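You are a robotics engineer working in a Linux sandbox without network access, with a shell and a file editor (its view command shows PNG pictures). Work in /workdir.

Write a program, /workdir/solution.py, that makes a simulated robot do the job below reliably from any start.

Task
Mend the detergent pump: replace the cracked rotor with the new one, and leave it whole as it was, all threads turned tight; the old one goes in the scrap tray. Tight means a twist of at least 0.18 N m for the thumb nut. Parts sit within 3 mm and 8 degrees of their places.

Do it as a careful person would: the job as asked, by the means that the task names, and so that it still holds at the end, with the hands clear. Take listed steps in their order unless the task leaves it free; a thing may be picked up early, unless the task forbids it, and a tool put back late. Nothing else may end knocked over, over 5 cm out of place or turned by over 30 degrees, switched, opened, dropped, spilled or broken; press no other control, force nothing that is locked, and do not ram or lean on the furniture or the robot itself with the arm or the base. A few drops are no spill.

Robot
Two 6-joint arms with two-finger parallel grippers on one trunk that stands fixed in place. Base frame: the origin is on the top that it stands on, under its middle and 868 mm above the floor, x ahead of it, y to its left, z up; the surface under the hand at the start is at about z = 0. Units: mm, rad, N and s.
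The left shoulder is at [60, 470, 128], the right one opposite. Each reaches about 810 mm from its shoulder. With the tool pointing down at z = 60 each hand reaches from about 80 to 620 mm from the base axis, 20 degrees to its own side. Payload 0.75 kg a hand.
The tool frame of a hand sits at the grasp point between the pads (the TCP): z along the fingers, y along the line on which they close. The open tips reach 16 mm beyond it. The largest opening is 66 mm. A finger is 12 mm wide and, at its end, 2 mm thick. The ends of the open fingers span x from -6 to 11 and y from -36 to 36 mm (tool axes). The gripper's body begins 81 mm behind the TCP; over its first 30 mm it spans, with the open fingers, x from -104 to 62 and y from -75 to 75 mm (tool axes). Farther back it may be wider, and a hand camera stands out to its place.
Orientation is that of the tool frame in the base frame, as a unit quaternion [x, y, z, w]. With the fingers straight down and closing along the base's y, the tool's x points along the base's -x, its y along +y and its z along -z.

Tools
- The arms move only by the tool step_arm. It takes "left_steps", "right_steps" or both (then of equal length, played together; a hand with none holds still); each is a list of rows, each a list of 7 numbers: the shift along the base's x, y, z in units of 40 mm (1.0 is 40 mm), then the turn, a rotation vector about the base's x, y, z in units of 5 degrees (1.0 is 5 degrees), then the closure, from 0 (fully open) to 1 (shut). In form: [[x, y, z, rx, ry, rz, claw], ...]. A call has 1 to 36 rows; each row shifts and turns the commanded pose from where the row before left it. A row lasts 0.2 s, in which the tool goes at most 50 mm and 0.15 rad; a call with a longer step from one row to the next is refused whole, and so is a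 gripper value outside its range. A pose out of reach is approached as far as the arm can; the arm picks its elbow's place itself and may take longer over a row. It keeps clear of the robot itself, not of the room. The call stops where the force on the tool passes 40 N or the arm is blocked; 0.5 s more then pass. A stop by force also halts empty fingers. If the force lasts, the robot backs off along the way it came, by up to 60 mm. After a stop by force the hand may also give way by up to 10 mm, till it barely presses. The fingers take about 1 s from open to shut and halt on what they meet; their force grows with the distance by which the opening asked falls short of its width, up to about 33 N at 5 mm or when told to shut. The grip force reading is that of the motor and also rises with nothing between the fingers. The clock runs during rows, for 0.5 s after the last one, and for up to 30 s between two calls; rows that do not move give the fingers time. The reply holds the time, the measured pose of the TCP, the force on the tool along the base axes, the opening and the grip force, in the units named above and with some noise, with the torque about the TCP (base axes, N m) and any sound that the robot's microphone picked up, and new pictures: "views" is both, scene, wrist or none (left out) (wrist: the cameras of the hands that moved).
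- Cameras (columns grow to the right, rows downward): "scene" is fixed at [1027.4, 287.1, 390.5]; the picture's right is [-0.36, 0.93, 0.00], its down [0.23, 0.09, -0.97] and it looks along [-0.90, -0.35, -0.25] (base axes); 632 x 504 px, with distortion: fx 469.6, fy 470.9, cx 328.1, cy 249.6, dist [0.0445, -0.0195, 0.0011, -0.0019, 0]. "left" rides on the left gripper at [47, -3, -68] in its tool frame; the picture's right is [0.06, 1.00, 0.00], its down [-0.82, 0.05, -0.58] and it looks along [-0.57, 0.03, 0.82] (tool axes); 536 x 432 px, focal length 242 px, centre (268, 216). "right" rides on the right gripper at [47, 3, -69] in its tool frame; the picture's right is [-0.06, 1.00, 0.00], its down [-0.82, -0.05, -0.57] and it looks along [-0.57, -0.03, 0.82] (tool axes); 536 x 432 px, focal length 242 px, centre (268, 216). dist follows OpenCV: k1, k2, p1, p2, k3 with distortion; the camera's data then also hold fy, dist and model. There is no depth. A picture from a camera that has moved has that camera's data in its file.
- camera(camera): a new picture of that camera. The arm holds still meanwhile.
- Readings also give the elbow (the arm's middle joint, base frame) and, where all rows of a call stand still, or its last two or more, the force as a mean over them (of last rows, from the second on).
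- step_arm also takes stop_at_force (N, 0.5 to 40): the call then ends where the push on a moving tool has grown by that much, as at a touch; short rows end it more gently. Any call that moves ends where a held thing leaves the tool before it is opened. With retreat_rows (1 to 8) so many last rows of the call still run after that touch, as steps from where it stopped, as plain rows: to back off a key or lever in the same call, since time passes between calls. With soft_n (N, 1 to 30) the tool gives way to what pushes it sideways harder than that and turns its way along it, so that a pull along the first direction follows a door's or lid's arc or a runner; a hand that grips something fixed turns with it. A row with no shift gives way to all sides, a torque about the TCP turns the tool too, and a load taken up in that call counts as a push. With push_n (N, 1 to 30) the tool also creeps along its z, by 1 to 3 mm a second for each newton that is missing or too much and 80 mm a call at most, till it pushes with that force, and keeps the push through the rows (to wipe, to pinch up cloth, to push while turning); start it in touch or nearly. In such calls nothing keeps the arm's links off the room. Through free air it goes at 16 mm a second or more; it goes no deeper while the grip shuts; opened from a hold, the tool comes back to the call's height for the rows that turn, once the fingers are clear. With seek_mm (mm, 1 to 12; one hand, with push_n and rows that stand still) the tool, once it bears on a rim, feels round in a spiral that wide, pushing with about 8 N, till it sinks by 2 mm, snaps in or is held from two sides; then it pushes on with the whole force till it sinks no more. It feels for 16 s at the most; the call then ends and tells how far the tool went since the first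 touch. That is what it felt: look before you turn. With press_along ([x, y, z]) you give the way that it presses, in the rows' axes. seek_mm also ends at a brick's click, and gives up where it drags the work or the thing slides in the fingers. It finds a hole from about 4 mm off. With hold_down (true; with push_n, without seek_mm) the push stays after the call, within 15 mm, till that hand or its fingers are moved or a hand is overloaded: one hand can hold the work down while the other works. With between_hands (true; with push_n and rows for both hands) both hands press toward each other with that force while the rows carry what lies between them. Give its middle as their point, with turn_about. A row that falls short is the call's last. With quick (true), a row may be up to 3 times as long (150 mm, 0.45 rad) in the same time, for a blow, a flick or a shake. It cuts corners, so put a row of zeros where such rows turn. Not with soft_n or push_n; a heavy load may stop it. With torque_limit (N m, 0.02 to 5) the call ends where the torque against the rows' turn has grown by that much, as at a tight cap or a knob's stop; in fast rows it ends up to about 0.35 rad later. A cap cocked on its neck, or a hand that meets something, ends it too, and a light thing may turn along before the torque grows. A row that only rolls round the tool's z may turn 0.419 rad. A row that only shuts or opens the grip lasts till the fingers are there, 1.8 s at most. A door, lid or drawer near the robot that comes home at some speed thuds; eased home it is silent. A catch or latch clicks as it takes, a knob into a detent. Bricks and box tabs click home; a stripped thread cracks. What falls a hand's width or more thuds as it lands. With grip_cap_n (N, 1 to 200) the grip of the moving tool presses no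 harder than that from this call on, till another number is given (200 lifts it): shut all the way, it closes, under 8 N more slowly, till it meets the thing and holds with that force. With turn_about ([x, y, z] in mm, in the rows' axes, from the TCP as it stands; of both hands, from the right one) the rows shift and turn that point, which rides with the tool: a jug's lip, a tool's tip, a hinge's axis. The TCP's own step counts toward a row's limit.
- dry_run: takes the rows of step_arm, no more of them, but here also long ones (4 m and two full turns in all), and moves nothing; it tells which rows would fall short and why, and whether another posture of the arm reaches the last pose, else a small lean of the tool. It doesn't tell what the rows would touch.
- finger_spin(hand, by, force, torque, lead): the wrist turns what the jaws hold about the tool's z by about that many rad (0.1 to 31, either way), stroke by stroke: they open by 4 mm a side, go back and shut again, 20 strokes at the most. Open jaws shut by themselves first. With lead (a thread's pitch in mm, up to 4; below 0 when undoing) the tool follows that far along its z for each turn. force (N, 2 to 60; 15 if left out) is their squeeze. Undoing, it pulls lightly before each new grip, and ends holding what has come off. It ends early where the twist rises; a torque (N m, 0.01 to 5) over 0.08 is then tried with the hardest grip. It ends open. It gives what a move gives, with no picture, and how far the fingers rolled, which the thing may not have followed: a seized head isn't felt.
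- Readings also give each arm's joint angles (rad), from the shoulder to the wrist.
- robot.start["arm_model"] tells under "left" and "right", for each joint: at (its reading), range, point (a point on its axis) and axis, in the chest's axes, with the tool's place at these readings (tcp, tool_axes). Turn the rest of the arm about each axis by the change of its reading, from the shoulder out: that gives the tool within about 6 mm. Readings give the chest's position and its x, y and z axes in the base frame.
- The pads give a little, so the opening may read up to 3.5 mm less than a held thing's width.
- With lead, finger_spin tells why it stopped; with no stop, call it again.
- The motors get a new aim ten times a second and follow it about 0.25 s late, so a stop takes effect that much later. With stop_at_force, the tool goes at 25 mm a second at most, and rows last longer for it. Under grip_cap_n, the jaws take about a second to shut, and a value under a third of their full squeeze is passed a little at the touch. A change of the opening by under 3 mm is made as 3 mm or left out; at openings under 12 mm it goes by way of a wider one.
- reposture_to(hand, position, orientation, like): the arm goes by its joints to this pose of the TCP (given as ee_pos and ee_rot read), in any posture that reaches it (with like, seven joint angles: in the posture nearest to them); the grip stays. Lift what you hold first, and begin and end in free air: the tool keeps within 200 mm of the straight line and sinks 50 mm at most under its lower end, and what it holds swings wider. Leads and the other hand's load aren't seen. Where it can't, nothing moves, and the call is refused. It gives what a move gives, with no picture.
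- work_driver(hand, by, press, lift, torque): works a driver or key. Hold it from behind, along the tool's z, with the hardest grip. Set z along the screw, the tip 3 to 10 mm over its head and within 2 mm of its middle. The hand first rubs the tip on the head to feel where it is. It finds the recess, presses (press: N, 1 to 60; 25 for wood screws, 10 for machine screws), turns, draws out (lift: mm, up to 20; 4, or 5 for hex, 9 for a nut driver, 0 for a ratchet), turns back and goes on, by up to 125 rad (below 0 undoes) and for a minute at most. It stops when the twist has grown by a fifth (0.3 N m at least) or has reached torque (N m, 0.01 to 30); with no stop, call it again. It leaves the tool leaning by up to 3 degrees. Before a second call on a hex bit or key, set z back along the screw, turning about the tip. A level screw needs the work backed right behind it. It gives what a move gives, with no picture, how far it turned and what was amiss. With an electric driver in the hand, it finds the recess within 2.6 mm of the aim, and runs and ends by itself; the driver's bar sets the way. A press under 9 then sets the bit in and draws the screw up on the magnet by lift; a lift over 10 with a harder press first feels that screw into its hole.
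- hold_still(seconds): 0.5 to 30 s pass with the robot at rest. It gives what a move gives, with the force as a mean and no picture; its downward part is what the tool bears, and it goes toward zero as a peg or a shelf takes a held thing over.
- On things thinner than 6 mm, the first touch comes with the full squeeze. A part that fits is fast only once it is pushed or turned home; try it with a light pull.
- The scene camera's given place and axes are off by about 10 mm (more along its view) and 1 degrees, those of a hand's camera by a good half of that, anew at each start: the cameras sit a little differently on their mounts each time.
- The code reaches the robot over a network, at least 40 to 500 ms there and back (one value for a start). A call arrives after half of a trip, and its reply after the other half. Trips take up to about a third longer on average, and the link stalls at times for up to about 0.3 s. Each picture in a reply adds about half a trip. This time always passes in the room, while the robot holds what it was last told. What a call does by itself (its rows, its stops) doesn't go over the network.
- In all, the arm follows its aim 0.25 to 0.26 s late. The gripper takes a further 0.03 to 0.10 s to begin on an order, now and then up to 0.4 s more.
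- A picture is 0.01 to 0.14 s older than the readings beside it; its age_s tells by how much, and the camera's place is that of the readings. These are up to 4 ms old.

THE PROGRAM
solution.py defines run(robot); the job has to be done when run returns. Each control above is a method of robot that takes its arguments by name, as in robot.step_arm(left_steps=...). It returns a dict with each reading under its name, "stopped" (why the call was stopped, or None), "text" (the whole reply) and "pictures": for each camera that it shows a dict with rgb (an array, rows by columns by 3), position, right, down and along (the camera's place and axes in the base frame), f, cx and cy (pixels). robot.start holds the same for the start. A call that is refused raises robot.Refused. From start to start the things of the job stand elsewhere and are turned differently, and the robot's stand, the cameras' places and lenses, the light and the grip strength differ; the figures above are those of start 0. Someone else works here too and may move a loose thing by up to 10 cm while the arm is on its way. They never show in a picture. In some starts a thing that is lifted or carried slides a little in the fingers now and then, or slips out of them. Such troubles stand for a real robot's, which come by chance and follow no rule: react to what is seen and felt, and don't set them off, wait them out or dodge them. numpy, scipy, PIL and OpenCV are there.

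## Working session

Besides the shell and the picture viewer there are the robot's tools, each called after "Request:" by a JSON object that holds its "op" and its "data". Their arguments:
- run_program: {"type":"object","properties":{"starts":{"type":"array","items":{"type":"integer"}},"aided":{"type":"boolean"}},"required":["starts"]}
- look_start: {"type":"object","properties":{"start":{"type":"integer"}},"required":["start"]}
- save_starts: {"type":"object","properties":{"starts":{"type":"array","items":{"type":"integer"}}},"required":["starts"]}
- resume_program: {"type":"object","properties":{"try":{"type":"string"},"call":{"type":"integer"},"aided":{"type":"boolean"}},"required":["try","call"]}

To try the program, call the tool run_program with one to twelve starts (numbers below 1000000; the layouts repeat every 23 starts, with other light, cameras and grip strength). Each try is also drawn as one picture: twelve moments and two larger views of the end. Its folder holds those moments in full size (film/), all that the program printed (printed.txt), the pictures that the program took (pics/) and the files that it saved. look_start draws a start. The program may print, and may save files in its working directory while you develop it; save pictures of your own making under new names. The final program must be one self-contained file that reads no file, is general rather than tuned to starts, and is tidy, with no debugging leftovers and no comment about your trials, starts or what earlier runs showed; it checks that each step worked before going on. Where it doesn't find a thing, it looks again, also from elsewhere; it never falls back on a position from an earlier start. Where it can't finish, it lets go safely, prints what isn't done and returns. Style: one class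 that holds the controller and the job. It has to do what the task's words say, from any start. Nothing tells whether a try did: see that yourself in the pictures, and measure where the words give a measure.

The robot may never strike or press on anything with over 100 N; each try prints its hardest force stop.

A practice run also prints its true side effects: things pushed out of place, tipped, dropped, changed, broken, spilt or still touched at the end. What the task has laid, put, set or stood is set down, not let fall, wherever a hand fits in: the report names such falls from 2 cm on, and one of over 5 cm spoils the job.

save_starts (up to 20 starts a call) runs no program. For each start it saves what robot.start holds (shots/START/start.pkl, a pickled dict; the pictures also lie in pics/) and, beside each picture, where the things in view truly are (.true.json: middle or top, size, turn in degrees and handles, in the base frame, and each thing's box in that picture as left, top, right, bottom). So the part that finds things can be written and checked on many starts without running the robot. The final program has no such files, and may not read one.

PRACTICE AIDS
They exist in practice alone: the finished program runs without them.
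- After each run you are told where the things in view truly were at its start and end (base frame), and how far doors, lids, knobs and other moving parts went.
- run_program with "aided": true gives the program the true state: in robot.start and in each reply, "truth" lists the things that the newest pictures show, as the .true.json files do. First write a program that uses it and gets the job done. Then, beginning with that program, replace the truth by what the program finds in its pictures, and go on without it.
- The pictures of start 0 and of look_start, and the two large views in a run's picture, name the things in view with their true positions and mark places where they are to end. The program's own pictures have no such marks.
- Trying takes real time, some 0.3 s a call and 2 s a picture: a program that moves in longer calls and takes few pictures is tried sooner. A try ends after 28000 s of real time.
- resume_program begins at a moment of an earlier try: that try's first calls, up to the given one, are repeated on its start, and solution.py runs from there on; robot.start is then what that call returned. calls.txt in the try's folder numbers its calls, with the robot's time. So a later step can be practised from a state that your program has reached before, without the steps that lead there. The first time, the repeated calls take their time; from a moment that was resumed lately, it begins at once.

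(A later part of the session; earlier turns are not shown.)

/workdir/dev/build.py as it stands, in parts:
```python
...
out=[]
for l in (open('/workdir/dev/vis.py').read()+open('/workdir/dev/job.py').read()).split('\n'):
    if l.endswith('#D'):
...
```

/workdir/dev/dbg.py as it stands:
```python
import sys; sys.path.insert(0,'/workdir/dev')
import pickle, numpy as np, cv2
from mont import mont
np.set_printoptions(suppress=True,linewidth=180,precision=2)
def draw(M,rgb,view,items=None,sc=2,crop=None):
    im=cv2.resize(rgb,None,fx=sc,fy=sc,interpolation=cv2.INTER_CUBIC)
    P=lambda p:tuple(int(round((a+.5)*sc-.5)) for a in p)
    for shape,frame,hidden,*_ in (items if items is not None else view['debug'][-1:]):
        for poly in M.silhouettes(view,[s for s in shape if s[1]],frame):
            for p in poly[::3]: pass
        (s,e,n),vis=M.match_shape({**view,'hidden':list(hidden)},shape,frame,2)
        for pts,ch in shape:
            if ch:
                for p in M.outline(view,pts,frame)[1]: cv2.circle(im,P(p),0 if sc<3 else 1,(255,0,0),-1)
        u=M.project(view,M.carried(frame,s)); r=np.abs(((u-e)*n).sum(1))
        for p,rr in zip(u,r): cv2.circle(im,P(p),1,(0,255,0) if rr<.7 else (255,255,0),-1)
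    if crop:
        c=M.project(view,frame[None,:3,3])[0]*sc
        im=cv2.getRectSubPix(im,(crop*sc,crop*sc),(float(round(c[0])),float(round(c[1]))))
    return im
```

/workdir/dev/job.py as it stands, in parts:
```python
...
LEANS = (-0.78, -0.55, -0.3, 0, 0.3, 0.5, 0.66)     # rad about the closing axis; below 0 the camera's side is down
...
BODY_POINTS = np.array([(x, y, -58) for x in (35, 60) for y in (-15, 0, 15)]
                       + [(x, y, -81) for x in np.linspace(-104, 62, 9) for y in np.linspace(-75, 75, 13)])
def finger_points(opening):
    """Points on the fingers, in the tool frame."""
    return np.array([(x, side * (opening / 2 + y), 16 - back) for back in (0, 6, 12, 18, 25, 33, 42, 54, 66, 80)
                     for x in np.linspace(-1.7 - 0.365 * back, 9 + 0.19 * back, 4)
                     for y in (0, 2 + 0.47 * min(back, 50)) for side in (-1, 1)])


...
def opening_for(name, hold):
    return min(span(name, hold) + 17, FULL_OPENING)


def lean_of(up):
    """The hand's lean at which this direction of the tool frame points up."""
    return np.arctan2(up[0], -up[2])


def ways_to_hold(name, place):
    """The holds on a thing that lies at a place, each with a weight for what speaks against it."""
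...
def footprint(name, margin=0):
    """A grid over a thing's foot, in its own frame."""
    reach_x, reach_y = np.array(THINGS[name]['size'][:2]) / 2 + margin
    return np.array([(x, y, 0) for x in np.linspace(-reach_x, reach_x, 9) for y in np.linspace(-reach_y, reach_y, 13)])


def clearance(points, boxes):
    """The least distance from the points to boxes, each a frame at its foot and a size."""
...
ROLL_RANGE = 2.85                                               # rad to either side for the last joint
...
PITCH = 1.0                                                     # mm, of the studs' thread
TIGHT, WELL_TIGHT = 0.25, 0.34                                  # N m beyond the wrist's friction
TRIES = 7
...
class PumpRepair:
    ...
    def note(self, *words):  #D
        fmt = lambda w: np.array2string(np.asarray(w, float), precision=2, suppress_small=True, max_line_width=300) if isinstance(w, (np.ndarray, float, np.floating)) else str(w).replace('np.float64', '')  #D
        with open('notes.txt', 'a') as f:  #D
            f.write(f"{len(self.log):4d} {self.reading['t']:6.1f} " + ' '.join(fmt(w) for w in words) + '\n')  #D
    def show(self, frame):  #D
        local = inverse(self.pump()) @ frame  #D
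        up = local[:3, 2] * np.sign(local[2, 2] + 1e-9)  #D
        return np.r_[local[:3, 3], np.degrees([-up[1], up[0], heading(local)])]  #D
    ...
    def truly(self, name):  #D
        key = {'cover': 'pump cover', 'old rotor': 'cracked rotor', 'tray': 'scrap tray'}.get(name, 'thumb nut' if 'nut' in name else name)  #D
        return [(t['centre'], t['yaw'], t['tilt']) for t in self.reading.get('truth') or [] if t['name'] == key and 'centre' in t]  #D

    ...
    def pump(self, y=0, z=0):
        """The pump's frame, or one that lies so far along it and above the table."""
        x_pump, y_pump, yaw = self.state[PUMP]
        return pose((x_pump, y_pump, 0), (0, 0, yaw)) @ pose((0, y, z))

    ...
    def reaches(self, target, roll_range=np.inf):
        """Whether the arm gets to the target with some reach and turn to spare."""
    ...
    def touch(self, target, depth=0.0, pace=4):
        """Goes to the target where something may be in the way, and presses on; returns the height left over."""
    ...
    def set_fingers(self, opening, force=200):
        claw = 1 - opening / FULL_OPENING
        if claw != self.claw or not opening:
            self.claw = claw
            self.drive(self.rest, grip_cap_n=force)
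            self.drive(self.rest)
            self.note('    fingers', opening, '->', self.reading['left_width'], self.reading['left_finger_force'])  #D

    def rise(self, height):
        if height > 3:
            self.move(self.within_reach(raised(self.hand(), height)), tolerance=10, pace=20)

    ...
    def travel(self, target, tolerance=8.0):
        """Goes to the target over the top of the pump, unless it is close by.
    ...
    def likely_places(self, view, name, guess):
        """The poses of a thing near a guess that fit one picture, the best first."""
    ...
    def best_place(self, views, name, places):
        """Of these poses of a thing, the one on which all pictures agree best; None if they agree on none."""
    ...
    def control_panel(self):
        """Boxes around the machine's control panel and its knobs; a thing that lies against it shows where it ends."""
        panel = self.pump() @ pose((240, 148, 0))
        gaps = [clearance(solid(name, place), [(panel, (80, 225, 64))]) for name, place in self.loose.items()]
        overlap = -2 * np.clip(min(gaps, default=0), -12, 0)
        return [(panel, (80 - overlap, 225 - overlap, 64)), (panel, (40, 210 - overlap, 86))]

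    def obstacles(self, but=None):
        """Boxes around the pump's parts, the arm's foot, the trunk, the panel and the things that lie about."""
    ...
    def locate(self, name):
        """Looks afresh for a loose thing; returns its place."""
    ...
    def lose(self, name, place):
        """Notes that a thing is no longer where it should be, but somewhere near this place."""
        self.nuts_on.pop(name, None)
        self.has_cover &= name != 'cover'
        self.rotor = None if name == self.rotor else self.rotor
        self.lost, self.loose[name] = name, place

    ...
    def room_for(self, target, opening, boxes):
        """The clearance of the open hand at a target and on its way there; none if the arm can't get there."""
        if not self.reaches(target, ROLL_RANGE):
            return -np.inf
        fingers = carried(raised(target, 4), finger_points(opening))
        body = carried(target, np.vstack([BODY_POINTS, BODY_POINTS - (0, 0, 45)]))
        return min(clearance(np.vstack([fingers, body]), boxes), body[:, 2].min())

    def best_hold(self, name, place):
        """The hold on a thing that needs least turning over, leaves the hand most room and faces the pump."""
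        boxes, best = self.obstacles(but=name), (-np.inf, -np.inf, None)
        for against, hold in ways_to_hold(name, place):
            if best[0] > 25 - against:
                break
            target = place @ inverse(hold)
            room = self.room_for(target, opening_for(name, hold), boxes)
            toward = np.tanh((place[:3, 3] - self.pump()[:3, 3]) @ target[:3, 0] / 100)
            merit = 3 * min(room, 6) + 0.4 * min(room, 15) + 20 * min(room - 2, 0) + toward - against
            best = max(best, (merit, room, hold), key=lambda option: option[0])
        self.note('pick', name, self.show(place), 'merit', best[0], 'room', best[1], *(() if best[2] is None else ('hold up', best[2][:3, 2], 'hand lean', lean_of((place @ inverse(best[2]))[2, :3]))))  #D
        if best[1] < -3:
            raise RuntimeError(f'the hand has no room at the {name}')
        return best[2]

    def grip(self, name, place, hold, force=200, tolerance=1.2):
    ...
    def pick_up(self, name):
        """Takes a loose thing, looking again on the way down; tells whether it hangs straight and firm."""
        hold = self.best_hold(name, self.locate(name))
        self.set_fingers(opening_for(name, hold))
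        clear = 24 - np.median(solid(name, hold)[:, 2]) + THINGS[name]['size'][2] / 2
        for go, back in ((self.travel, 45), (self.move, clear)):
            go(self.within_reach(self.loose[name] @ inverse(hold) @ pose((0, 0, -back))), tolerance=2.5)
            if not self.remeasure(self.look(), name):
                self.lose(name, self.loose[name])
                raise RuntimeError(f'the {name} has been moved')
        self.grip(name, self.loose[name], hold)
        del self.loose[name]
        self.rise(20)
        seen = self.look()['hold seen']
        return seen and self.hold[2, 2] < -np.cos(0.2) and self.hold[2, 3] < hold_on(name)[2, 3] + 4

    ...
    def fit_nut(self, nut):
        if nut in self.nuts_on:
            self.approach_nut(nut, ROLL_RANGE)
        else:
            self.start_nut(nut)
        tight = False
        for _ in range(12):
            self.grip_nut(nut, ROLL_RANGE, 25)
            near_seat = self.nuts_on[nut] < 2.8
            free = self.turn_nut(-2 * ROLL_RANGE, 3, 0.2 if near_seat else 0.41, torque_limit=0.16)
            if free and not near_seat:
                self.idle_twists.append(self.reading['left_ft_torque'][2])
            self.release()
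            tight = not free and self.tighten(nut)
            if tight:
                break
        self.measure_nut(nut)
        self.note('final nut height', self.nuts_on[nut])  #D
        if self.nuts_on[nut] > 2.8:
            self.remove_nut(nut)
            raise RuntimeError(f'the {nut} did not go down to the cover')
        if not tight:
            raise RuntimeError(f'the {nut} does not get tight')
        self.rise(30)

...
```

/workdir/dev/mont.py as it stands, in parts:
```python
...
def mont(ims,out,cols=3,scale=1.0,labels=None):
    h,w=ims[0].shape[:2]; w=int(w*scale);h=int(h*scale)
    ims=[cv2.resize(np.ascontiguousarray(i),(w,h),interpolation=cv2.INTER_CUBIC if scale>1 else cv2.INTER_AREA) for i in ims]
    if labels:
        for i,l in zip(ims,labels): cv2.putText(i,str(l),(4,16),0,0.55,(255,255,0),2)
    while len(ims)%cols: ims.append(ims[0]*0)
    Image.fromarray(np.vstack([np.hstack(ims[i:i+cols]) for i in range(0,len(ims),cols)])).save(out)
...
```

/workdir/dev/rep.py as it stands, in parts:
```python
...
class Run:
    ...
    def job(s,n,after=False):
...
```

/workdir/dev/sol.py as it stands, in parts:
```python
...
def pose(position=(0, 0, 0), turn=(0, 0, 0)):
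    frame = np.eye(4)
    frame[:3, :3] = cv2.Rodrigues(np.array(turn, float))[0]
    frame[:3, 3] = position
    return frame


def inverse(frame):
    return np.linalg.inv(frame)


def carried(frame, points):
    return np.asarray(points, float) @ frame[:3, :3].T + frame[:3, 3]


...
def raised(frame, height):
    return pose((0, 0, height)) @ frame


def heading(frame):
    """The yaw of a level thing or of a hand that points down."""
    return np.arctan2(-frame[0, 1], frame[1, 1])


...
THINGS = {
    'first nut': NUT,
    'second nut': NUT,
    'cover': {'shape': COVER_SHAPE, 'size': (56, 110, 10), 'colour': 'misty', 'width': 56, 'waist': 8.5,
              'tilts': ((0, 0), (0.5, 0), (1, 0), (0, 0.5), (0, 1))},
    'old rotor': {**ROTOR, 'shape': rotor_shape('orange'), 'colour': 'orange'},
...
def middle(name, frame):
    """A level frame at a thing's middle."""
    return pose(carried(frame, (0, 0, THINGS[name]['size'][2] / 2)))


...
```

```bash
cd /workdir/dev; cat > v10.py <<'E'
from rep import *
R=Run('014_start19'); name='second nut'
JV=[R.job(n,True) for n in (410,406)]; j=JV[0][0]
pl=j.likely_places(JV[0][1],name,pose((498,243,0))); b=j.best_place([v for _,v in JV],name,pl)
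j.loose[name]=b
print(inverse(j.pump())@b, middle(name,inverse(j.pump())@b)[:3,3]); print([(inverse(j.pump())@f)[:3,3] for f,s in j.control_panel()],[s for f,s in j.control_panel()])
boxes=j.obstacles(but=name)
res=[]
for against,hold in ways_to_hold(name,b):
    t=b@inverse(hold)
    if not j.reaches(t,ROLL_RANGE): res.append((against,-99,-99,0,lean_of(t[2,:3]),heading(t),abs(hold[1,2])>.7)); continue
    fingers = carried(raised(t, 4), finger_points(opening_for(name,hold)))
    body = carried(t, np.vstack([BODY_POINTS, BODY_POINTS - (0, 0, 45)]))
    res.append((against,clearance(fingers,boxes),clearance(body,boxes),body[:,2].min(),lean_of(t[2,:3]),heading(t),abs(hold[1,2])>.7))
print(np.array(res))
mont([cv2.resize(jj.reading['pictures']['left']['rgb'],None,fx=1.5,fy=1.5) for jj,v in JV],'/workdir/dev/m.png',2)
E
python3 v10.py
```

```text
[[  0.73  -0.     0.69 221.07]
 [  0.69  -0.01  -0.73  28.3 ]
 [  0.01   1.    -0.01  15.49]
 [  0.     0.     0.     1.  ]] [226.55  22.47  15.43]
[array([240., 148.,   0.]), array([240., 148.,   0.])] [(np.float64(80.0), np.float64(225.0), 64), (40, np.float64(210.0), 86)]
[[ 14.6  -99.   -99.     0.    -0.78   2.32   0.  ]
 [ 16.04 -99.   -99.     0.     0.66  -0.82   0.  ]
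 [ 17.36 -99.   -99.     0.    -0.55   2.32   0.  ]
 [ 17.96 -99.   -99.     0.     0.5   -0.82   0.  ]
 [ 19.6  -99.   -99.     0.    -0.78   2.32   0.  ]
 [ 19.6  -99.   -99.     0.    -0.78   2.32   0.  ]
 [ 20.36 -99.   -99.     0.    -0.3    2.32   0.  ]
 [ 20.36 -14.17   5.28  70.12   0.3   -0.82   0.  ]
 [ 21.04 -99.   -99.     0.     0.66  -0.82   0.  ]
 [ 21.04 -99.   -99.     0.     0.66  -0.82   0.  ]
 [ 22.36 -99.   -99.     0.    -0.55   2.32   0.  ]
 [ 22.36 -99.   -99.     0.    -0.55   2.32   0.  ]
 [ 22.96  -5.79  40.75   2.09   0.5   -0.82   0.  ]
 [ 22.96 -99.   -99.     0.     0.5   -0.82   0.  ]
 [ 23.96 -18.7   19.18  82.5    0.     2.32   0.  ]
 [ 23.96 -18.62   2.52  82.26  -0.    -0.82   0.  ]
 [ 25.   -15.97  19.43  82.34  -0.     0.75   1.  ]
 [ 25.   -13.73  -3.47  82.34  -0.    -2.39   1.  ]
 [ 25.36 -99.   -99.     0.    -0.3    2.32   0.  ]
 [ 25.36  -5.75  32.51  25.18   0.3   -0.82   0.  ]
 [ 25.36 -99.   -99.     0.     0.3   -0.82   0.  ]
 [ 25.36 -99.   -99.     0.    -0.3    2.32   0.  ]
 [ 26.5  -11.69  26.58  62.5   -0.3    0.75   1.  ]
 [ 26.5  -20.58  -5.18  69.31   0.3    0.75   1.  ]
 [ 26.5  -17.47  -6.8   62.5   -0.3   -2.39   1.  ]
 [ 26.5  -10.48   3.95  69.31   0.3   -2.39   1.  ]
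 [ 27.5  -23.21 -12.63  42.63   0.5    0.75   1.  ]
 [ 27.5   -8.59  14.68  42.63   0.5   -2.39   1.  ]
 [ 27.56 -24.76  -2.01  69.42   0.3    2.32   0.  ]
 [ 27.56 -23.43  -2.27  62.38  -0.3   -0.82   0.  ]
 [ 27.75  -9.18  35.18  42.66  -0.55   0.75   1.  ]
 [ 27.75 -21.79 -13.74  42.66  -0.55  -2.39   1.  ]
 [ 28.3  -27.57 -18.7   20.44   0.66   0.75   1.  ]
 [ 28.3   -7.02  10.98  20.44   0.66  -2.39   1.  ]
 [ 28.9   -6.72  34.31  22.88  -0.78   0.75   1.  ]
 [ 28.9  -25.58 -25.59  22.88  -0.78  -2.39   1.  ]
 [ 28.96 -25.66 -18.94  55.7    0.     2.32   0.  ]
 [ 28.96  -7.07  19.66  55.77  -0.    -0.82   0.  ]
 [ 28.96 -22.66 -19.77  55.77  -0.    -0.82   0.  ]
 [ 28.96 -99.   -99.     0.     0.     2.32   0.  ]
 [ 29.96 -29.87  -6.65  42.73   0.5    2.32   0.  ]
 [ 30.56 -28.72  -8.55  42.51  -0.55  -0.82   0.  ]
 [ 31.88 -29.61 -12.33  20.53   0.66   2.32   0.  ]
 [ 32.56 -28.75 -28.52  24.8    0.3    2.32   0.  ]
 [ 32.56 -11.96  17.35  37.15  -0.3   -0.82   0.  ]
 [ 32.56 -27.92 -26.85  37.15  -0.3   -0.82   0.  ]
 [ 32.56 -14.42  12.52  24.8    0.3    2.32   0.  ]
 [ 33.32 -29.63 -11.75  22.72  -0.78  -0.82   0.  ]
 [ 34.96 -28.97 -30.14   1.69   0.5    2.32   0.  ]
 [ 34.96 -17.39   9.75   1.69   0.5    2.32   0.  ]
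 [ 35.56 -15.6   19.19  17.51  -0.55  -0.82   0.  ]
 [ 35.56 -31.26 -30.82  17.51  -0.55  -0.82   0.  ]
 [ 36.88 -29.55 -31.11 -17.53   0.66   2.32   0.  ]
 [ 36.88 -19.43  15.36 -17.53   0.66   2.32   0.  ]
 [ 38.32 -18.39   9.12  -2.76  -0.78  -0.82   0.  ]
 [ 38.32 -30.74 -28.8   -2.76  -0.78  -0.82   0.  ]]
```

View /workdir/dev/m.png

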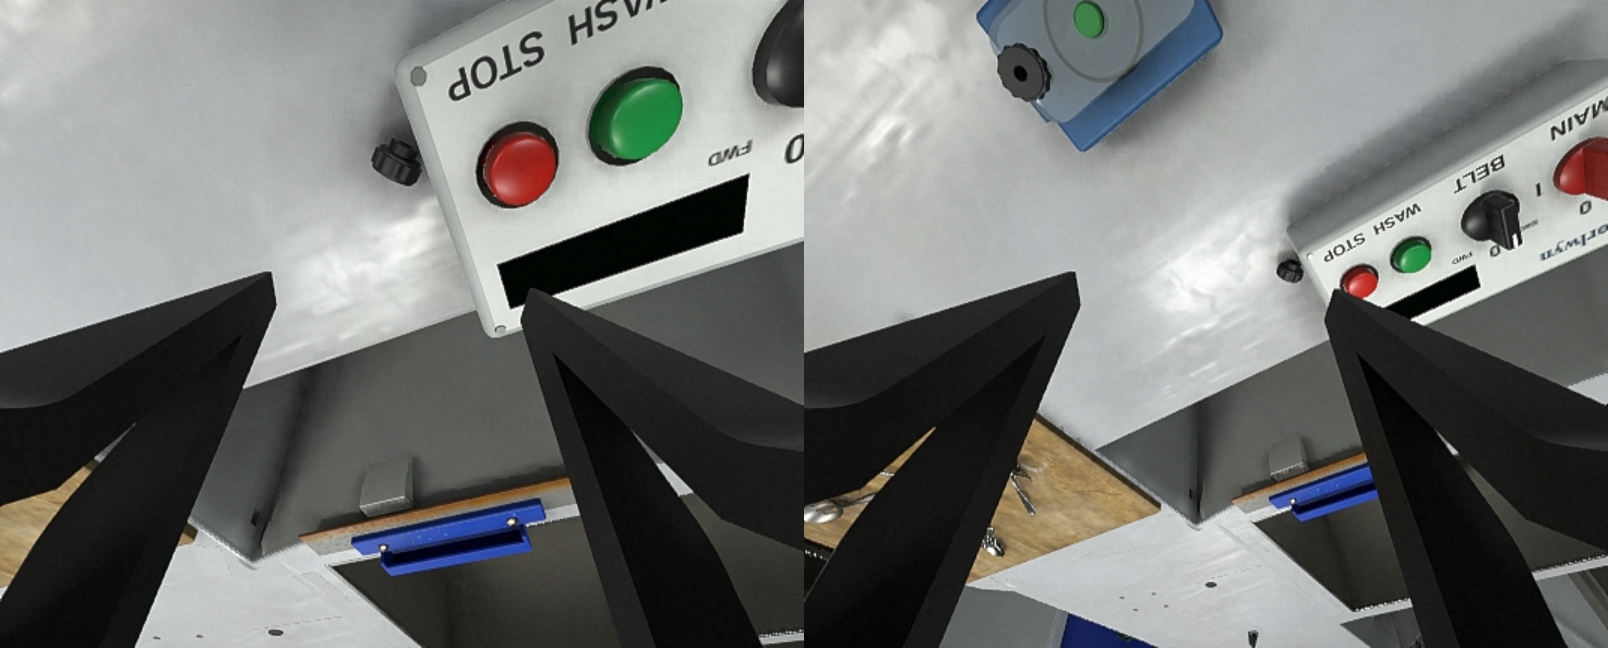

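Request:
{"op": "run_program", "data": {"starts": [0,1,3,8,10,12], "aided": true}}

```text
start 0: the program ran to its end; ended at 843 s after 578 calls; force stops 0; side effects: none; picture: runs/015_start0/film.png
truly, at the start (base frame, mm): new rotor middle [182.0, 93.0, 14.0], turned -75.0 degrees; pump cover middle [220.0, 220.0, 69.0], turned -90.0 degrees; thumb nut middle [220.0, 262.0, 82.0], turned -90.0 degrees; thumb nut middle [220.0, 178.0, 82.0], turned -90.0 degrees; cracked rotor middle [220.0, 220.0, 64.0], turned -90.0 degrees; scrap tray top [190.0, 343.0, 4.0], turned -147.0 degrees; large wooden board middle [504.0, -413.0, 6.0], turned -90.0 degrees; belt switch middle [459.0, 385.0, 73.0], turned to 0.0 degrees (shut 0.0, open 50.0); main switch middle [459.0, 446.0, 73.0], turned to 0.0 degrees (shut 0.0, open 90.0); green wash button middle [459.0, 329.0, 68.0], slid to -0.0 (shut 0.0, open 4.0); fork middle [490.0, -271.0, 25.0], turned 68.0 degrees; red stop button middle [459.0, 287.0, 68.0], slid to -0.0 (shut 0.0, open 4.0); scrap tray middle [190.0, 343.0, 13.0], turned -147.0 degrees; fork middle [541.0, -252.0, 22.0], turned 144.0 degrees
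truly, at the end (base frame, mm): new rotor middle [220.0, 220.0, 64.0], turned -90.0 degrees; pump cover middle [220.0, 220.0, 69.0], turned -90.0 degrees; thumb nut middle [220.0, 262.0, 82.0], turned 159.0 degrees; thumb nut middle [220.0, 178.0, 82.0], turned -111.0 degrees; cracked rotor middle [191.0, 344.0, 18.0], turned -57.0 degrees; scrap tray top [190.0, 343.0, 4.0], turned -147.0 degrees; large wooden board middle [504.0, -413.0, 6.0], turned -90.0 degrees; scrap tray middle [190.0, 343.0, 13.0], turned -147.0 degrees; fork middle [490.0, -271.0, 25.0], turned 68.0 degrees; red stop button middle [459.0, 287.0, 68.0], slid to -0.0 (shut 0.0, open 4.0); green wash button middle [459.0, 329.0, 68.0], slid to -0.0 (shut 0.0, open 4.0); fork middle [541.0, -252.0, 22.0], turned 144.0 degrees; belt switch middle [459.0, 385.0, 73.0], turned to 0.0 degrees (shut 0.0, open 50.0); main switch middle [459.0, 446.0, 73.0], turned to 0.0 degrees (shut 0.0, open 90.0)
truly, parts that move: belt switch turns from 0 (shut) to 50 (open) degrees: 0 at the start, 0 to 0 on the way, 0 at the end; main switch turns from 0 (shut) to 90 (open) degrees: 0 at the start, 0 to 0 on the way, 0 at the end; green wash button slides from 0 (shut) to 4 (open) mm: -0 at the start, -0 to -0 on the way, -0 at the end; red stop button slides from 0 (shut) to 4 (open) mm: -0 at the start, -0 to -0 on the way, -0 at the end
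287 fit_rotor: 5 : the held thing left the tool; the co

start 1: the program ran to its end; ended at 798 s after 557 calls; force stops 0; side effects: none; picture: runs/015_start1/film.png
truly, at the start (base frame, mm): new rotor middle [210.0, -16.0, 14.0], turned 31.0 degrees; pump cover middle [270.0, 220.0, 69.0], turned -90.0 degrees; thumb nut middle [270.0, 262.0, 82.0], turned -90.0 degrees; thumb nut middle [270.0, 178.0, 82.0], turned -90.0 degrees; cracked rotor middle [270.0, 220.0, 64.0], turned -90.0 degrees; scrap tray top [206.0, 339.0, 4.0], turned 162.0 degrees; large wooden board middle [554.0, -413.0, 6.0], turned -90.0 degrees; fork middle [540.0, -271.0, 25.0], turned 68.0 degrees; main switch middle [509.0, 446.0, 73.0], turned to 0.0 degrees (shut 0.0, open 90.0); scrap tray middle [206.0, 339.0, 13.0], turned 162.0 degrees; belt switch middle [509.0, 385.0, 73.0], turned to 0.0 degrees (shut 0.0, open 50.0); green wash button middle [509.0, 329.0, 68.0], slid to -0.0 (shut 0.0, open 4.0); fork middle [591.0, -252.0, 22.0], turned 144.0 degrees; red stop button middle [509.0, 287.0, 68.0], slid to -0.0 (shut 0.0, open 4.0)
truly, at the end (base frame, mm): new rotor middle [270.0, 220.0, 64.0], turned 90.0 degrees; pump cover middle [269.0, 220.0, 69.0], turned -90.0 degrees; thumb nut middle [270.0, 262.0, 82.0], turned -173.0 degrees; thumb nut middle [270.0, 178.0, 82.0], turned 96.0 degrees; cracked rotor middle [205.0, 339.0, 18.0], turned -108.0 degrees; scrap tray top [206.0, 339.0, 4.0], turned 162.0 degrees; scrap tray middle [206.0, 339.0, 13.0], turned 162.0 degrees; large wooden board middle [554.0, -413.0, 6.0], turned -90.0 degrees; red stop button middle [509.0, 287.0, 68.0], slid to -0.0 (shut 0.0, open 4.0); green wash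 button middle [509.0, 329.0, 68.0], slid to -0.0 (shut 0.0, open 4.0); fork middle [540.0, -271.0, 25.0], turned 68.0 degrees; belt switch middle [509.0, 385.0, 73.0], turned to 0.0 degrees (shut 0.0, open 50.0); fork middle [591.0, -252.0, 22.0], turned 144.0 degrees; main switch middle [509.0, 446.0, 73.0], turned to 0.0 degrees (shut 0.0, open 90.0)
truly, parts that move: main switch turns from 0 (shut) to 90 (open) degrees: 0 at the start, 0 to 0 on the way, 0 at the end; belt switch turns from 0 (shut) to 50 (open) degrees: 0 at the start, 0 to 0 on the way, 0 at the end; green wash button slides from 0 (shut) to 4 (open) mm: -0 at the start, -0 to -0 on the way, -0 at the end; red stop button slides from 0 (shut) to 4 (open) mm: -0 at the start, -0 to -0 on the way, -0 at the end

start 3: the program ran to its end; ended at 779 s after 529 calls; force stops 0; side effects: none; picture: runs/015_start3/film.png
truly, at the start (base frame, mm): new rotor middle [279.0, 74.0, 14.0], turned -154.0 degrees; pump cover middle [320.0, 220.0, 69.0], turned -90.0 degrees; thumb nut middle [320.0, 262.0, 82.0], turned -90.0 degrees; thumb nut middle [320.0, 178.0, 82.0], turned -90.0 degrees; cracked rotor middle [320.0, 220.0, 64.0], turned -90.0 degrees; scrap tray top [310.0, 390.0, 4.0], turned -90.0 degrees; large wooden board middle [604.0, -413.0, 6.0], turned -90.0 degrees; scrap tray middle [310.0, 390.0, 13.0], turned -90.0 degrees; belt switch middle [559.0, 385.0, 73.0], turned to 0.0 degrees (shut 0.0, open 50.0); green wash button middle [559.0, 329.0, 68.0], slid to -0.0 (shut 0.0, open 4.0); red stop button middle [559.0, 287.0, 68.0], slid to -0.0 (shut 0.0, open 4.0); main switch middle [559.0, 446.0, 73.0], turned to 0.0 degrees (shut 0.0, open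 90.0)
truly, at the end (base frame, mm): new rotor middle [320.0, 220.0, 64.0], turned -90.0 degrees; pump cover middle [320.0, 220.0, 69.0], turned -90.0 degrees; thumb nut middle [320.0, 262.0, 82.0], turned 1.0 degrees; thumb nut middle [320.0, 178.0, 82.0], turned 78.0 degrees; cracked rotor middle [311.0, 393.0, 18.0], turned -60.0 degrees; scrap tray middle [310.0, 390.0, 13.0], turned -90.0 degrees; large wooden board middle [604.0, -413.0, 6.0], turned -90.0 degrees; red stop button middle [559.0, 287.0, 68.0], slid to -0.0 (shut 0.0, open 4.0); green wash button middle [559.0, 329.0, 68.0], slid to -0.0 (shut 0.0, open 4.0); belt switch middle [559.0, 385.0, 73.0], turned to 0.0 degrees (shut 0.0, open 50.0); fork middle [590.0, -271.0, 25.0], turned 68.0 degrees; fork middle [641.0, -252.0, 22.0], turned 144.0 degrees
truly, parts that move: belt switch turns from 0 (shut) to 50 (open) degrees: 0 at the start, 0 to 0 on the way, 0 at the end; green wash button slides from 0 (shut) to 4 (open) mm: -0 at the start, -0 to -0 on the way, -0 at the end; red stop button slides from 0 (shut) to 4 (open) mm: -0 at the start, -0 to -0 on the way, -0 at the end; main switch turns from 0 (shut) to 90 (open) degrees: 0 at the start, 0 to 0 on the way, 0 at the end

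start 8: the program ran to its end; ended at 718 s after 559 calls; force stops 0; side effects: none; picture: runs/015_start8/film.png
truly, at the start (base frame, mm): new rotor middle [297.0, 66.0, 14.0], turned -33.0 degrees; pump cover middle [270.0, 270.0, 69.0], turned -90.0 degrees; thumb nut middle [270.0, 312.0, 82.0], turned -90.0 degrees; thumb nut middle [270.0, 228.0, 82.0], turned -90.0 degrees; cracked rotor middle [270.0, 270.0, 64.0], turned -90.0 degrees; scrap tray top [226.0, 382.0, 4.0], turned -152.0 degrees; large wooden board middle [554.0, -363.0, 6.0], turned -90.0 degrees; green wash button middle [509.0, 379.0, 68.0], slid to -0.0 (shut 0.0, open 4.0); belt switch middle [509.0, 435.0, 73.0], turned to 0.0 degrees (shut 0.0, open 50.0); red stop button middle [509.0, 337.0, 68.0], slid to -0.0 (shut 0.0, open 4.0); main switch middle [509.0, 496.0, 73.0], turned to 0.0 degrees (shut 0.0, open 90.0); scrap tray middle [226.0, 382.0, 13.0], turned -152.0 degrees; fork middle [540.0, -221.0, 25.0], turned 68.0 degrees; fork middle [591.0, -202.0, 22.0], turned 144.0 degrees
truly, at the end (base frame, mm): new rotor middle [270.0, 270.0, 64.0], turned -90.0 degrees; pump cover middle [270.0, 270.0, 69.0], turned -90.0 degrees; thumb nut middle [270.0, 312.0, 82.0], turned 65.0 degrees; thumb nut middle [270.0, 228.0, 82.0], turned 93.0 degrees; cracked rotor middle [224.0, 382.0, 18.0], turned -61.0 degrees; scrap tray top [226.0, 382.0, 4.0], turned -152.0 degrees; scrap tray middle [226.0, 382.0, 13.0], turned -152.0 degrees; large wooden board middle [554.0, -363.0, 6.0], turned -90.0 degrees; red stop button middle [509.0, 337.0, 68.0], slid to -0.0 (shut 0.0, open 4.0); green wash button middle [509.0, 379.0, 68.0], slid to -0.0 (shut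 0.0, open 4.0); belt switch middle [509.0, 435.0, 73.0], turned to 0.0 degrees (shut 0.0, open 50.0); fork middle [540.0, -221.0, 25.0], turned 68.0 degrees; main switch middle [509.0, 496.0, 73.0], turned to 0.0 degrees (shut 0.0, open 90.0); fork middle [591.0, -202.0, 22.0], turned 144.0 degrees
truly, parts that move: green wash button slides from 0 (shut) to 4 (open) mm: -0 at the start, -0 to -0 on the way, -0 at the end; belt switch turns from 0 (shut) to 50 (open) degrees: 0 at the start, 0 to 0 on the way, 0 at the end; red stop button slides from 0 (shut) to 4 (open) mm: -0 at the start, -0 to -0 on the way, -0 at the end; main switch turns from 0 (shut) to 90 (open) degrees: 0 at the start, 0 to 0 on the way, 0 at the end

start 10: the program ran to its end; ended at 735 s after 566 calls; force stops 0; side effects: none; picture: runs/015_start10/film.png
truly, at the start (base frame, mm): new rotor middle [409.0, 5.0, 14.0], turned -25.0 degrees; pump cover middle [320.0, 220.0, 69.0], turned -90.0 degrees; thumb nut middle [320.0, 262.0, 82.0], turned -90.0 degrees; thumb nut middle [320.0, 178.0, 82.0], turned -90.0 degrees; cracked rotor middle [320.0, 220.0, 64.0], turned -90.0 degrees; scrap tray top [310.0, 390.0, 4.0], turned -90.0 degrees; large wooden board middle [604.0, -413.0, 6.0], turned -90.0 degrees; scrap tray middle [310.0, 390.0, 13.0], turned -90.0 degrees; main switch middle [559.0, 446.0, 73.0], turned to 0.0 degrees (shut 0.0, open 90.0); belt switch middle [559.0, 385.0, 73.0], turned to 0.0 degrees (shut 0.0, open 50.0); fork middle [590.0, -271.0, 25.0], turned 68.0 degrees; green wash button middle [559.0, 329.0, 68.0], slid to -0.0 (shut 0.0, open 4.0); red stop button middle [559.0, 287.0, 68.0], slid to -0.0 (shut 0.0, open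 4.0); fork middle [641.0, -252.0, 22.0], turned 144.0 degrees
truly, at the end (base frame, mm): new rotor middle [320.0, 220.0, 64.0], turned -91.0 degrees; pump cover middle [320.0, 220.0, 69.0], turned -91.0 degrees; thumb nut middle [320.0, 262.0, 82.0], turned 137.0 degrees; thumb nut middle [320.0, 178.0, 82.0], turned 70.0 degrees; cracked rotor middle [313.0, 390.0, 18.0], turned -62.0 degrees; scrap tray top [310.0, 390.0, 4.0], turned -90.0 degrees; scrap tray middle [310.0, 390.0, 13.0], turned -90.0 degrees; red stop button middle [559.0, 287.0, 68.0], slid to -0.0 (shut 0.0, open 4.0); large wooden board middle [604.0, -413.0, 6.0], turned -90.0 degrees; green wash button middle [559.0, 329.0, 68.0], slid to -0.0 (shut 0.0, open 4.0); belt switch middle [559.0, 385.0, 73.0], turned to 0.0 degrees (shut 0.0, open 50.0); fork middle [590.0, -271.0, 25.0], turned 68.0 degrees; main switch middle [559.0, 446.0, 73.0], turned to 0.0 degrees (shut 0.0, open 90.0); fork middle [641.0, -252.0, 22.0], turned 144.0 degrees
truly, parts that move: main switch turns from 0 (shut) to 90 (open) degrees: 0 at the start, 0 to 0 on the way, 0 at the end; belt switch turns from 0 (shut) to 50 (open) degrees: 0 at the start, 0 to 0 on the way, 0 at the end; green wash button slides from 0 (shut) to 4 (open) mm: -0 at the start, -0 to -0 on the way, -0 at the end; red stop button slides from 0 (shut) to 4 (open) mm: -0 at the start, -0 to -0 on the way, -0 at the end

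start 12: the program ran to its end; ended at 780 s after 565 calls; force stops 0; side effects: none; picture: runs/015_start12/film.png
truly, at the start (base frame, mm): new rotor middle [274.0, 82.0, 14.0], turned 93.0 degrees; pump cover middle [270.0, 220.0, 69.0], turned -90.0 degrees; thumb nut middle [270.0, 262.0, 82.0], turned -90.0 degrees; thumb nut middle [270.0, 178.0, 82.0], turned -90.0 degrees; cracked rotor middle [270.0, 220.0, 64.0], turned -90.0 degrees; scrap tray top [219.0, 342.0, 4.0], turned -99.0 degrees; large wooden board middle [554.0, -413.0, 6.0], turned -90.0 degrees; fork middle [540.0, -271.0, 25.0], turned 68.0 degrees; main switch middle [509.0, 446.0, 73.0], turned to 0.0 degrees (shut 0.0, open 90.0); belt switch middle [509.0, 385.0, 73.0], turned to 0.0 degrees (shut 0.0, open 50.0); fork middle [591.0, -252.0, 22.0], turned 144.0 degrees; green wash button middle [509.0, 329.0, 68.0], slid to -0.0 (shut 0.0, open 4.0); scrap tray middle [219.0, 342.0, 13.0], turned -99.0 degrees; red stop button middle [509.0, 287.0, 68.0], slid to -0.0 (shut 0.0, open 4.0)
truly, at the end (base frame, mm): new rotor middle [270.0, 220.0, 64.0], turned 90.0 degrees; pump cover middle [270.0, 221.0, 69.0], turned -90.0 degrees; thumb nut middle [270.0, 262.0, 82.0], turned -74.0 degrees; thumb nut middle [270.0, 178.0, 82.0], turned 90.0 degrees; cracked rotor middle [217.0, 343.0, 18.0], turned -68.0 degrees; scrap tray top [219.0, 342.0, 4.0], turned -99.0 degrees; scrap tray middle [219.0, 342.0, 13.0], turned -99.0 degrees; large wooden board middle [554.0, -413.0, 6.0], turned -90.0 degrees; red stop button middle [509.0, 287.0, 68.0], slid to -0.0 (shut 0.0, open 4.0); green wash button middle [509.0, 329.0, 68.0], slid to -0.0 (shut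 0.0, open 4.0); fork middle [540.0, -271.0, 25.0], turned 68.0 degrees; belt switch middle [509.0, 385.0, 73.0], turned to 0.0 degrees (shut 0.0, open 50.0); fork middle [591.0, -252.0, 22.0], turned 144.0 degrees; main switch middle [509.0, 446.0, 73.0], turned to 0.0 degrees (shut 0.0, open 90.0)
truly, parts that move: main switch turns from 0 (shut) to 90 (open) degrees: 0 at the start, 0 to 0 on the way, 0 at the end; belt switch turns from 0 (shut) to 50 (open) degrees: 0 at the start, 0 to 0 on the way, 0 at the end; green wash button slides from 0 (shut) to 4 (open) mm: -0 at the start, -0 to -0 on the way, -0 at the end; red stop button slides from 0 (shut) to 4 (open) mm: -0 at the start, -0 to -0 on the way, -0 at the end
436 fit_nut: the second nut has been moved
```

```bash
cd /workdir; for s in 0 1 3 8 10 12; do echo "== $s"; grep -E "tightened|final nut|seated|FAILED|found|regrasp" runs/015_start$s/notes.txt | cut -c1-170; done; echo; grep -B22 -m1 "tightened" runs/015_start0/notes.txt | grep -E "turned|!!|fingers|nut" | cut -c1-200
```

```text
== 0
  22   37.1 found tray [189.69 342.38  12.5 ] tilt 0. yaw 33.02 rel [-30.11 122.86   0.  ] [([190.0, 343.0, 13.0], -147.0, 0)]
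  30   51.7 found new rotor [179.28  92.53  14.  ] tilt 0. yaw -165.07 rel [ -38.19 -127.07    0.  ] [([182.0, 93.0, 14.0], -75.0, 0)]
 287  431.2 FAILED fit_rotor the arm was stopped: stopped in row 5 (left hand): the held thing left the tool; the commanded pose is now the measured one
 299  449.3 found new rotor [183.13  93.23  14.  ] tilt 0. yaw 155.23 rel [ -34.34 -126.34    0.  ] [([184.0, 94.0, 14.0], -114.0, 0)]
 331  488.9 seated new rotor [-0.2   0.23 50.85  0.01 -0.05 -0.12] 56 0.78
 371  538.0 seated cover [ 0.12 -0.19 64.29  0.35  0.02 -0.09] 122 0.99
 472  686.2 tightened first nut 0.37 friction 0.06
 473  687.1 final nut height 0.99
 570  834.0 tightened second nut 0.36 friction 0.06
 571  834.9 final nut height 0.47
== 1
  22   36.3 found tray [205.49 337.24  12.5 ] tilt 0. yaw -18.37 rel [-63.73 119.1    0.  ] [([206.0, 339.0, 13.0], 162.0, 0)]
  34   56.9 found new rotor [208.71 -19.56  14.  ] tilt 0. yaw 121.26 rel [ -61.52 -237.7     0.  ] [([210.0, -16.0, 14.0], 31.0, 0)]
 301  437.7 seated new rotor [-0.74  0.43 50.93  0.38  0.67  0.12] 55 0.75
 336  479.3 seated cover [-0.14  0.07 63.9   0.05  0.53  0.  ] 149 0.99
 439  629.6 tightened first nut 0.35 friction 0.06
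 440  630.5 final nut height 0.99
 549  788.3 tightened second nut 0.41 friction 0.06
 550  789.1 final nut height 2.21
== 3
  22   36.4 found tray [311.19 393.65  12.5 ] tilt 0. yaw 89.82 rel [-10.11 169.91   0.  ] [([310.0, 390.0, 13.0], -90.0, 0)]
  30   51.4 found new rotor [278.99  77.23  14.  ] tilt 0. yaw -64.56 rel [ -40.58 -146.69    0.  ] [([279.0, 74.0, 14.0], -154.0, 0)]
 285  426.9 seated new rotor [-0.53  0.25 51.03  0.13  0.31  0.6 ] 56 0.79
 321  470.3 seated cover [-0.01  0.12 64.33  0.19  0.54 -0.23] 148 0.99
 421  622.7 tightened first nut 0.38 friction 0.06
 422  623.6 final nut height 0.94
 521  769.6 tightened second nut 0.36 friction 0.06
 522  770.5 final nut height 1.3
== 8
  22   33.0 found tray [228.51 388.94  12.5 ] tilt 0. yaw 29.03 rel [-44.19 111.76   0.  ] [([226.0, 382.0, 13.0], -152.0, 0)]
  32   48.5 found new rotor [305.25  75.63  16.15] tilt 0. yaw -122.12 rel [  26.27 -203.02    2.15] [([297.0, 66.0, 14.0], -33.0, 0)]
 295  389.0 seated new rotor [-0.46  0.28 51.08  0.27  0.09  0.29] 51 0.76
 334  428.4 seated cover [-0.1   0.15 64.07  0.01  0.26  0.02] 146 0.97
 439  565.4 tightened first nut 0.37 friction 0.06
 440  566.1 final nut height 0.93
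 551  709.8 tightened second nut 0.34 friction 0.06
 552  710.6 final nut height 1.7
== 10
  22   33.1 found tray [313.92 385.36  12.5 ] tilt 0. yaw 88.33 rel [ -5.26 175.36   0.  ] [([310.0, 390.0, 13.0], -90.0, 0)]
  30   47.1 found new rotor [400.75  -5.98  14.  ] tilt 0. yaw 61.36 rel [  96.57 -212.34    0.  ] [([409.0, 5.0, 14.0], -25.0, 0)]
 308  415.3 seated new rotor [-0.42  0.4  50.81  0.51  0.26 -0.39] 48 0.8
 351  458.7 seated cover [ 0.   -0.11 64.29 -0.26  0.15 -0.24] 134 0.89
 458  598.0 tightened first nut 0.37 friction 0.06
 459  598.7 final nut height 0.77
 558  726.7 tightened second nut 0.42 friction 0.06
 559  727.4 final nut height 0.52
== 12
  22   34.8 found tray [222.05 348.09  12.5 ] tilt 0. yaw 81.7 rel [-50.99 122.11   0.  ] [([219.0, 342.0, 13.0], -99.0, 0)]
  30   49.1 found new rotor [280.18  90.24  15.63] tilt 0. yaw -175.73 rel [   3.19 -136.6     1.63] [([274.0, 82.0, 14.0], 93.0, 0)]
 289  403.9 seated new rotor [-0.67  0.41 50.98  0.55  0.35  0.24] 59 0.77
 321  440.6 seated cover [-0.21  0.38 64.27 -0.29  0.58  0.1 ] 120 0.98
 429  588.5 tightened first nut 0.35 friction 0.06
 430  589.3 final nut height 1.14
 436  597.2 FAILED fit_nut the second nut has been moved
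 447  616.3 found second nut [368.5  155.97   8.57] tilt 0. yaw 3.99 rel [ 92.51 -72.21   0.57] [([365.0, 149.0, 8.0], -5.0, 0), ([270.0, 178.0, 82.0], 90.0, 0)]
 557  771.9 tightened second nut 0.35 friction 0.06
 558  772.8 final nut height 1.6

 452  660.9     measure first nut [  0.   -42.03  75.69   0.     0.01  -0.  ] 59 0.91
 455  664.2     fingers 0 -> 24.8 22.4
 455  664.2   nut first nut height 1.69 [ 0.48  0.   19.14]
 457  670.7    !! ['stopped in row 23 (left hand): the torque grew by the amount asked; the commanded pose is now the measured one']
 457  670.7   turned -4.23 of -5.7 T [-0.02, 0.02, -0.23] F [0.4, -0.3, -0.1] w 24.5 [  -0.66  -42.07   93.83    0.85   -0.45 -140.1 ]
 459  672.9     fingers 42 -> 42.5 0.
 461  675.5     measure first nut [ -0.08 -41.84  75.03  -0.02  -0.01  -0.  ] 58 0.88
 464  678.9     fingers 0 -> 24.8 33.4
 464  678.9   nut first nut height 1.03 [ 1.74  0.   20.94]
 465  679.8   turned -0.04 of -0.05 T [0.11, -0.27, 0.21] F [1.0, -2.9, -0.1] w 24.8 [  0.69 -43.62  95.96  -0.16  -0.14 -61.92]
 466  680.7   turned -0.05 of -0.05 T [0.11, -0.24, 0.26] F [1.9, -3.9, 0.1] w 24.8 [  0.69 -43.62  95.96  -0.15  -0.13 -64.66]
 467  681.6   turned -0.05 of -0.05 T [0.11, -0.26, 0.27] F [1.8, -2.9, -0.5] w 24.8 [  0.59 -43.62  95.96  -0.14  -0.12 -67.55]
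 468  682.5   turned -0.05 of -0.05 T [0.05, -0.26, 0.38] F [0.6, -2.0, 0.1] w 24.8 [  0.49 -43.62  95.96  -0.22  -0.05 -70.44]
 469  683.4   turned -0.04 of -0.05 T [0.01, 0.21, 0.37] F [0.9, -2.9, 2.4] w 24.8 [  0.49 -43.62  95.96  -0.23   0.12 -72.73]
 470  684.3   turned -0.05 of -0.05 T [0.02, 0.08, 0.43] F [0.9, -3.3, 0.0] w 24.8 [  0.39 -43.63  95.96  -0.2   -0.02 -75.6 ]
 472  686.2     fingers 42 -> 41.9 0.1
 472  686.2 tightened first nut 0.37 friction 0.06
```

View /workdir/runs/015_start0/film.png

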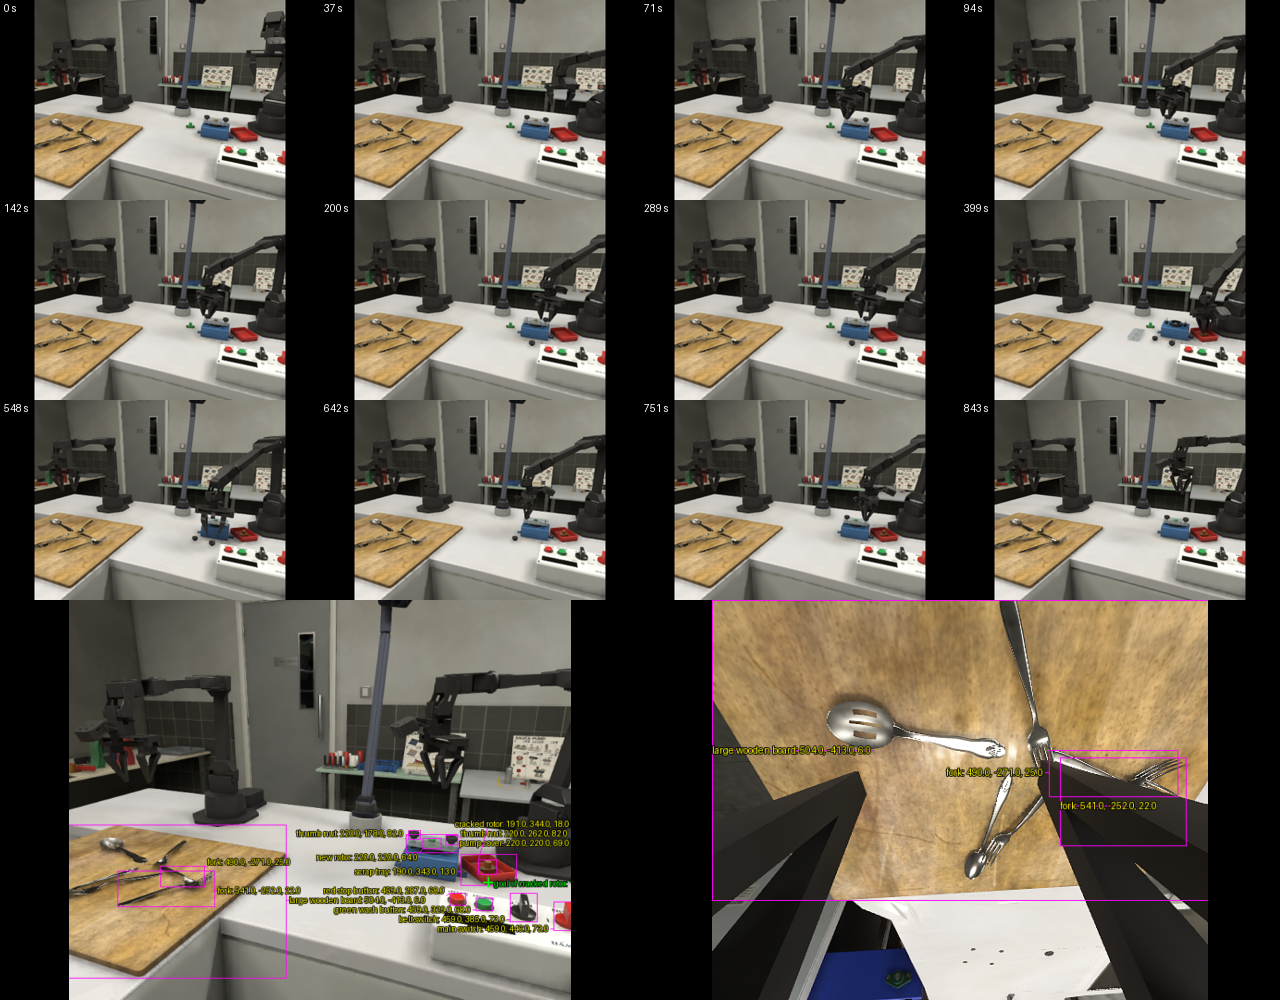

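```bash
cd /workdir; python3 - <<'E'
s=open('dev/job.py').read()
s=s.replace('''        if best[1] < -3:
            raise RuntimeError(f'the hand has no room at the {name}')
        return best[2]
''','''        return best[2] if best[1] > -2 else None

    def drag_clear(self, name):
        """Sets the shut fingers on a thing that lies too close to something else, and drags it into the open."""
        place, boxes = self.loose[name], self.obstacles(but=name)
        top = raised(middle(name, place), np.min(THINGS[name]['size'] / (np.abs(place[2, :3]) + 1e-6)) / 2)
        turns = [pose(turn=(0, 0, yaw)) for yaw in np.arange(12) * np.pi / 6]
        target = max((top @ turn @ pose(turn=(0, np.pi + lean, 0)) @ pose((-3.5, 0, -16))
                      for turn in turns for lean in LEANS[1:-1]),
                     key=lambda target: min(self.room_for(target, 0, boxes), 6) - 5 * target[2, 2])
        shift = max((pose(35 * turn[:3, 0]) for turn in turns),
                    key=lambda shift: min(clearance(carried(shift @ place, footprint(name)), boxes),
                                          self.room_for(shift @ target, 0, boxes)))
        self.note('drag', name, self.show(target), shift[:2, 3], 'room', self.room_for(target, 0, boxes), self.truly(name))  #D
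        if self.room_for(target, 0, boxes) < -2:
            raise RuntimeError(f'the hand has no room at the {name}')
        self.set_fingers(0)
        self.travel(raised(target, 25), tolerance=2.5)
        self.touch(target, depth=4)
        self.touch(shift @ target, depth=4)
        self.lose(name, shift @ place)
        self.rise(30)
''')
s=s.replace('''        hold = self.best_hold(name, self.locate(name))
        self.set_fingers(opening_for(name, hold))
''','''        hold = self.best_hold(name, self.locate(name))
        if hold is None:
            self.drag_clear(name)
            raise RuntimeError(f'the {name} lay too close to something else')
        self.set_fingers(opening_for(name, hold))
''')
s=s.replace("near_seat = self.nuts_on[nut] < 2.8","near_seat = self.nuts_on[nut] < NEARLY_DOWN")
s=s.replace("if self.nuts_on[nut] > 2.8:","if self.nuts_on[nut] > NEARLY_DOWN:")
s=s.replace('''TIGHT, WELL_TIGHT =''','''NEARLY_DOWN = 3.6                                               # mm; a nut that has just taken stands 6 mm high
TIGHT, WELL_TIGHT =''')
open('dev/job.py','w').write(s)
E
grep -n STEP runs/015_start1/notes.txt; head -5 runs/015_start1/calls.txt | cut -c1-200; grep -n -E "^ *26[0-9]" runs/015_start1/calls.txt | cut -c1-120
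```

```text
1:   0    0.0 STEP survey
19:  14   22.2 STEP locate tray
32:  22   36.3 STEP locate new rotor
51:  34   56.9 STEP remove_nut first nut
134: 119  186.3 STEP remove_nut second nut
217: 203  315.7 STEP remove_cover
250: 233  354.3 STEP scrap_rotor
288: 267  396.7 STEP fit_rotor
330: 301  437.7 STEP fit_cover
372: 336  479.3 STEP fit_nut first nut
478: 441  631.7 STEP fit_nut second nut
592: 551  790.4 STEP scrap_rotor
598: 555  794.9 STEP withdraw
1 1.8 s step_arm
2 2.7 s step_arm
3 5.4 s step_arm
4 6.2 s step_arm
5 8.3 s step_arm
260:260 389.1 s step_arm
261:261 390.0 s step_arm
262:262 391.3 s step_arm
263:263 392.6 s step_arm
264:264 393.9 s step_arm
265:265 394.8 s step_arm
266:266 395.9 s step_arm
267:267 396.7 s step_arm
268:268 399.8 s step_arm
269:269 400.8 s step_arm
```

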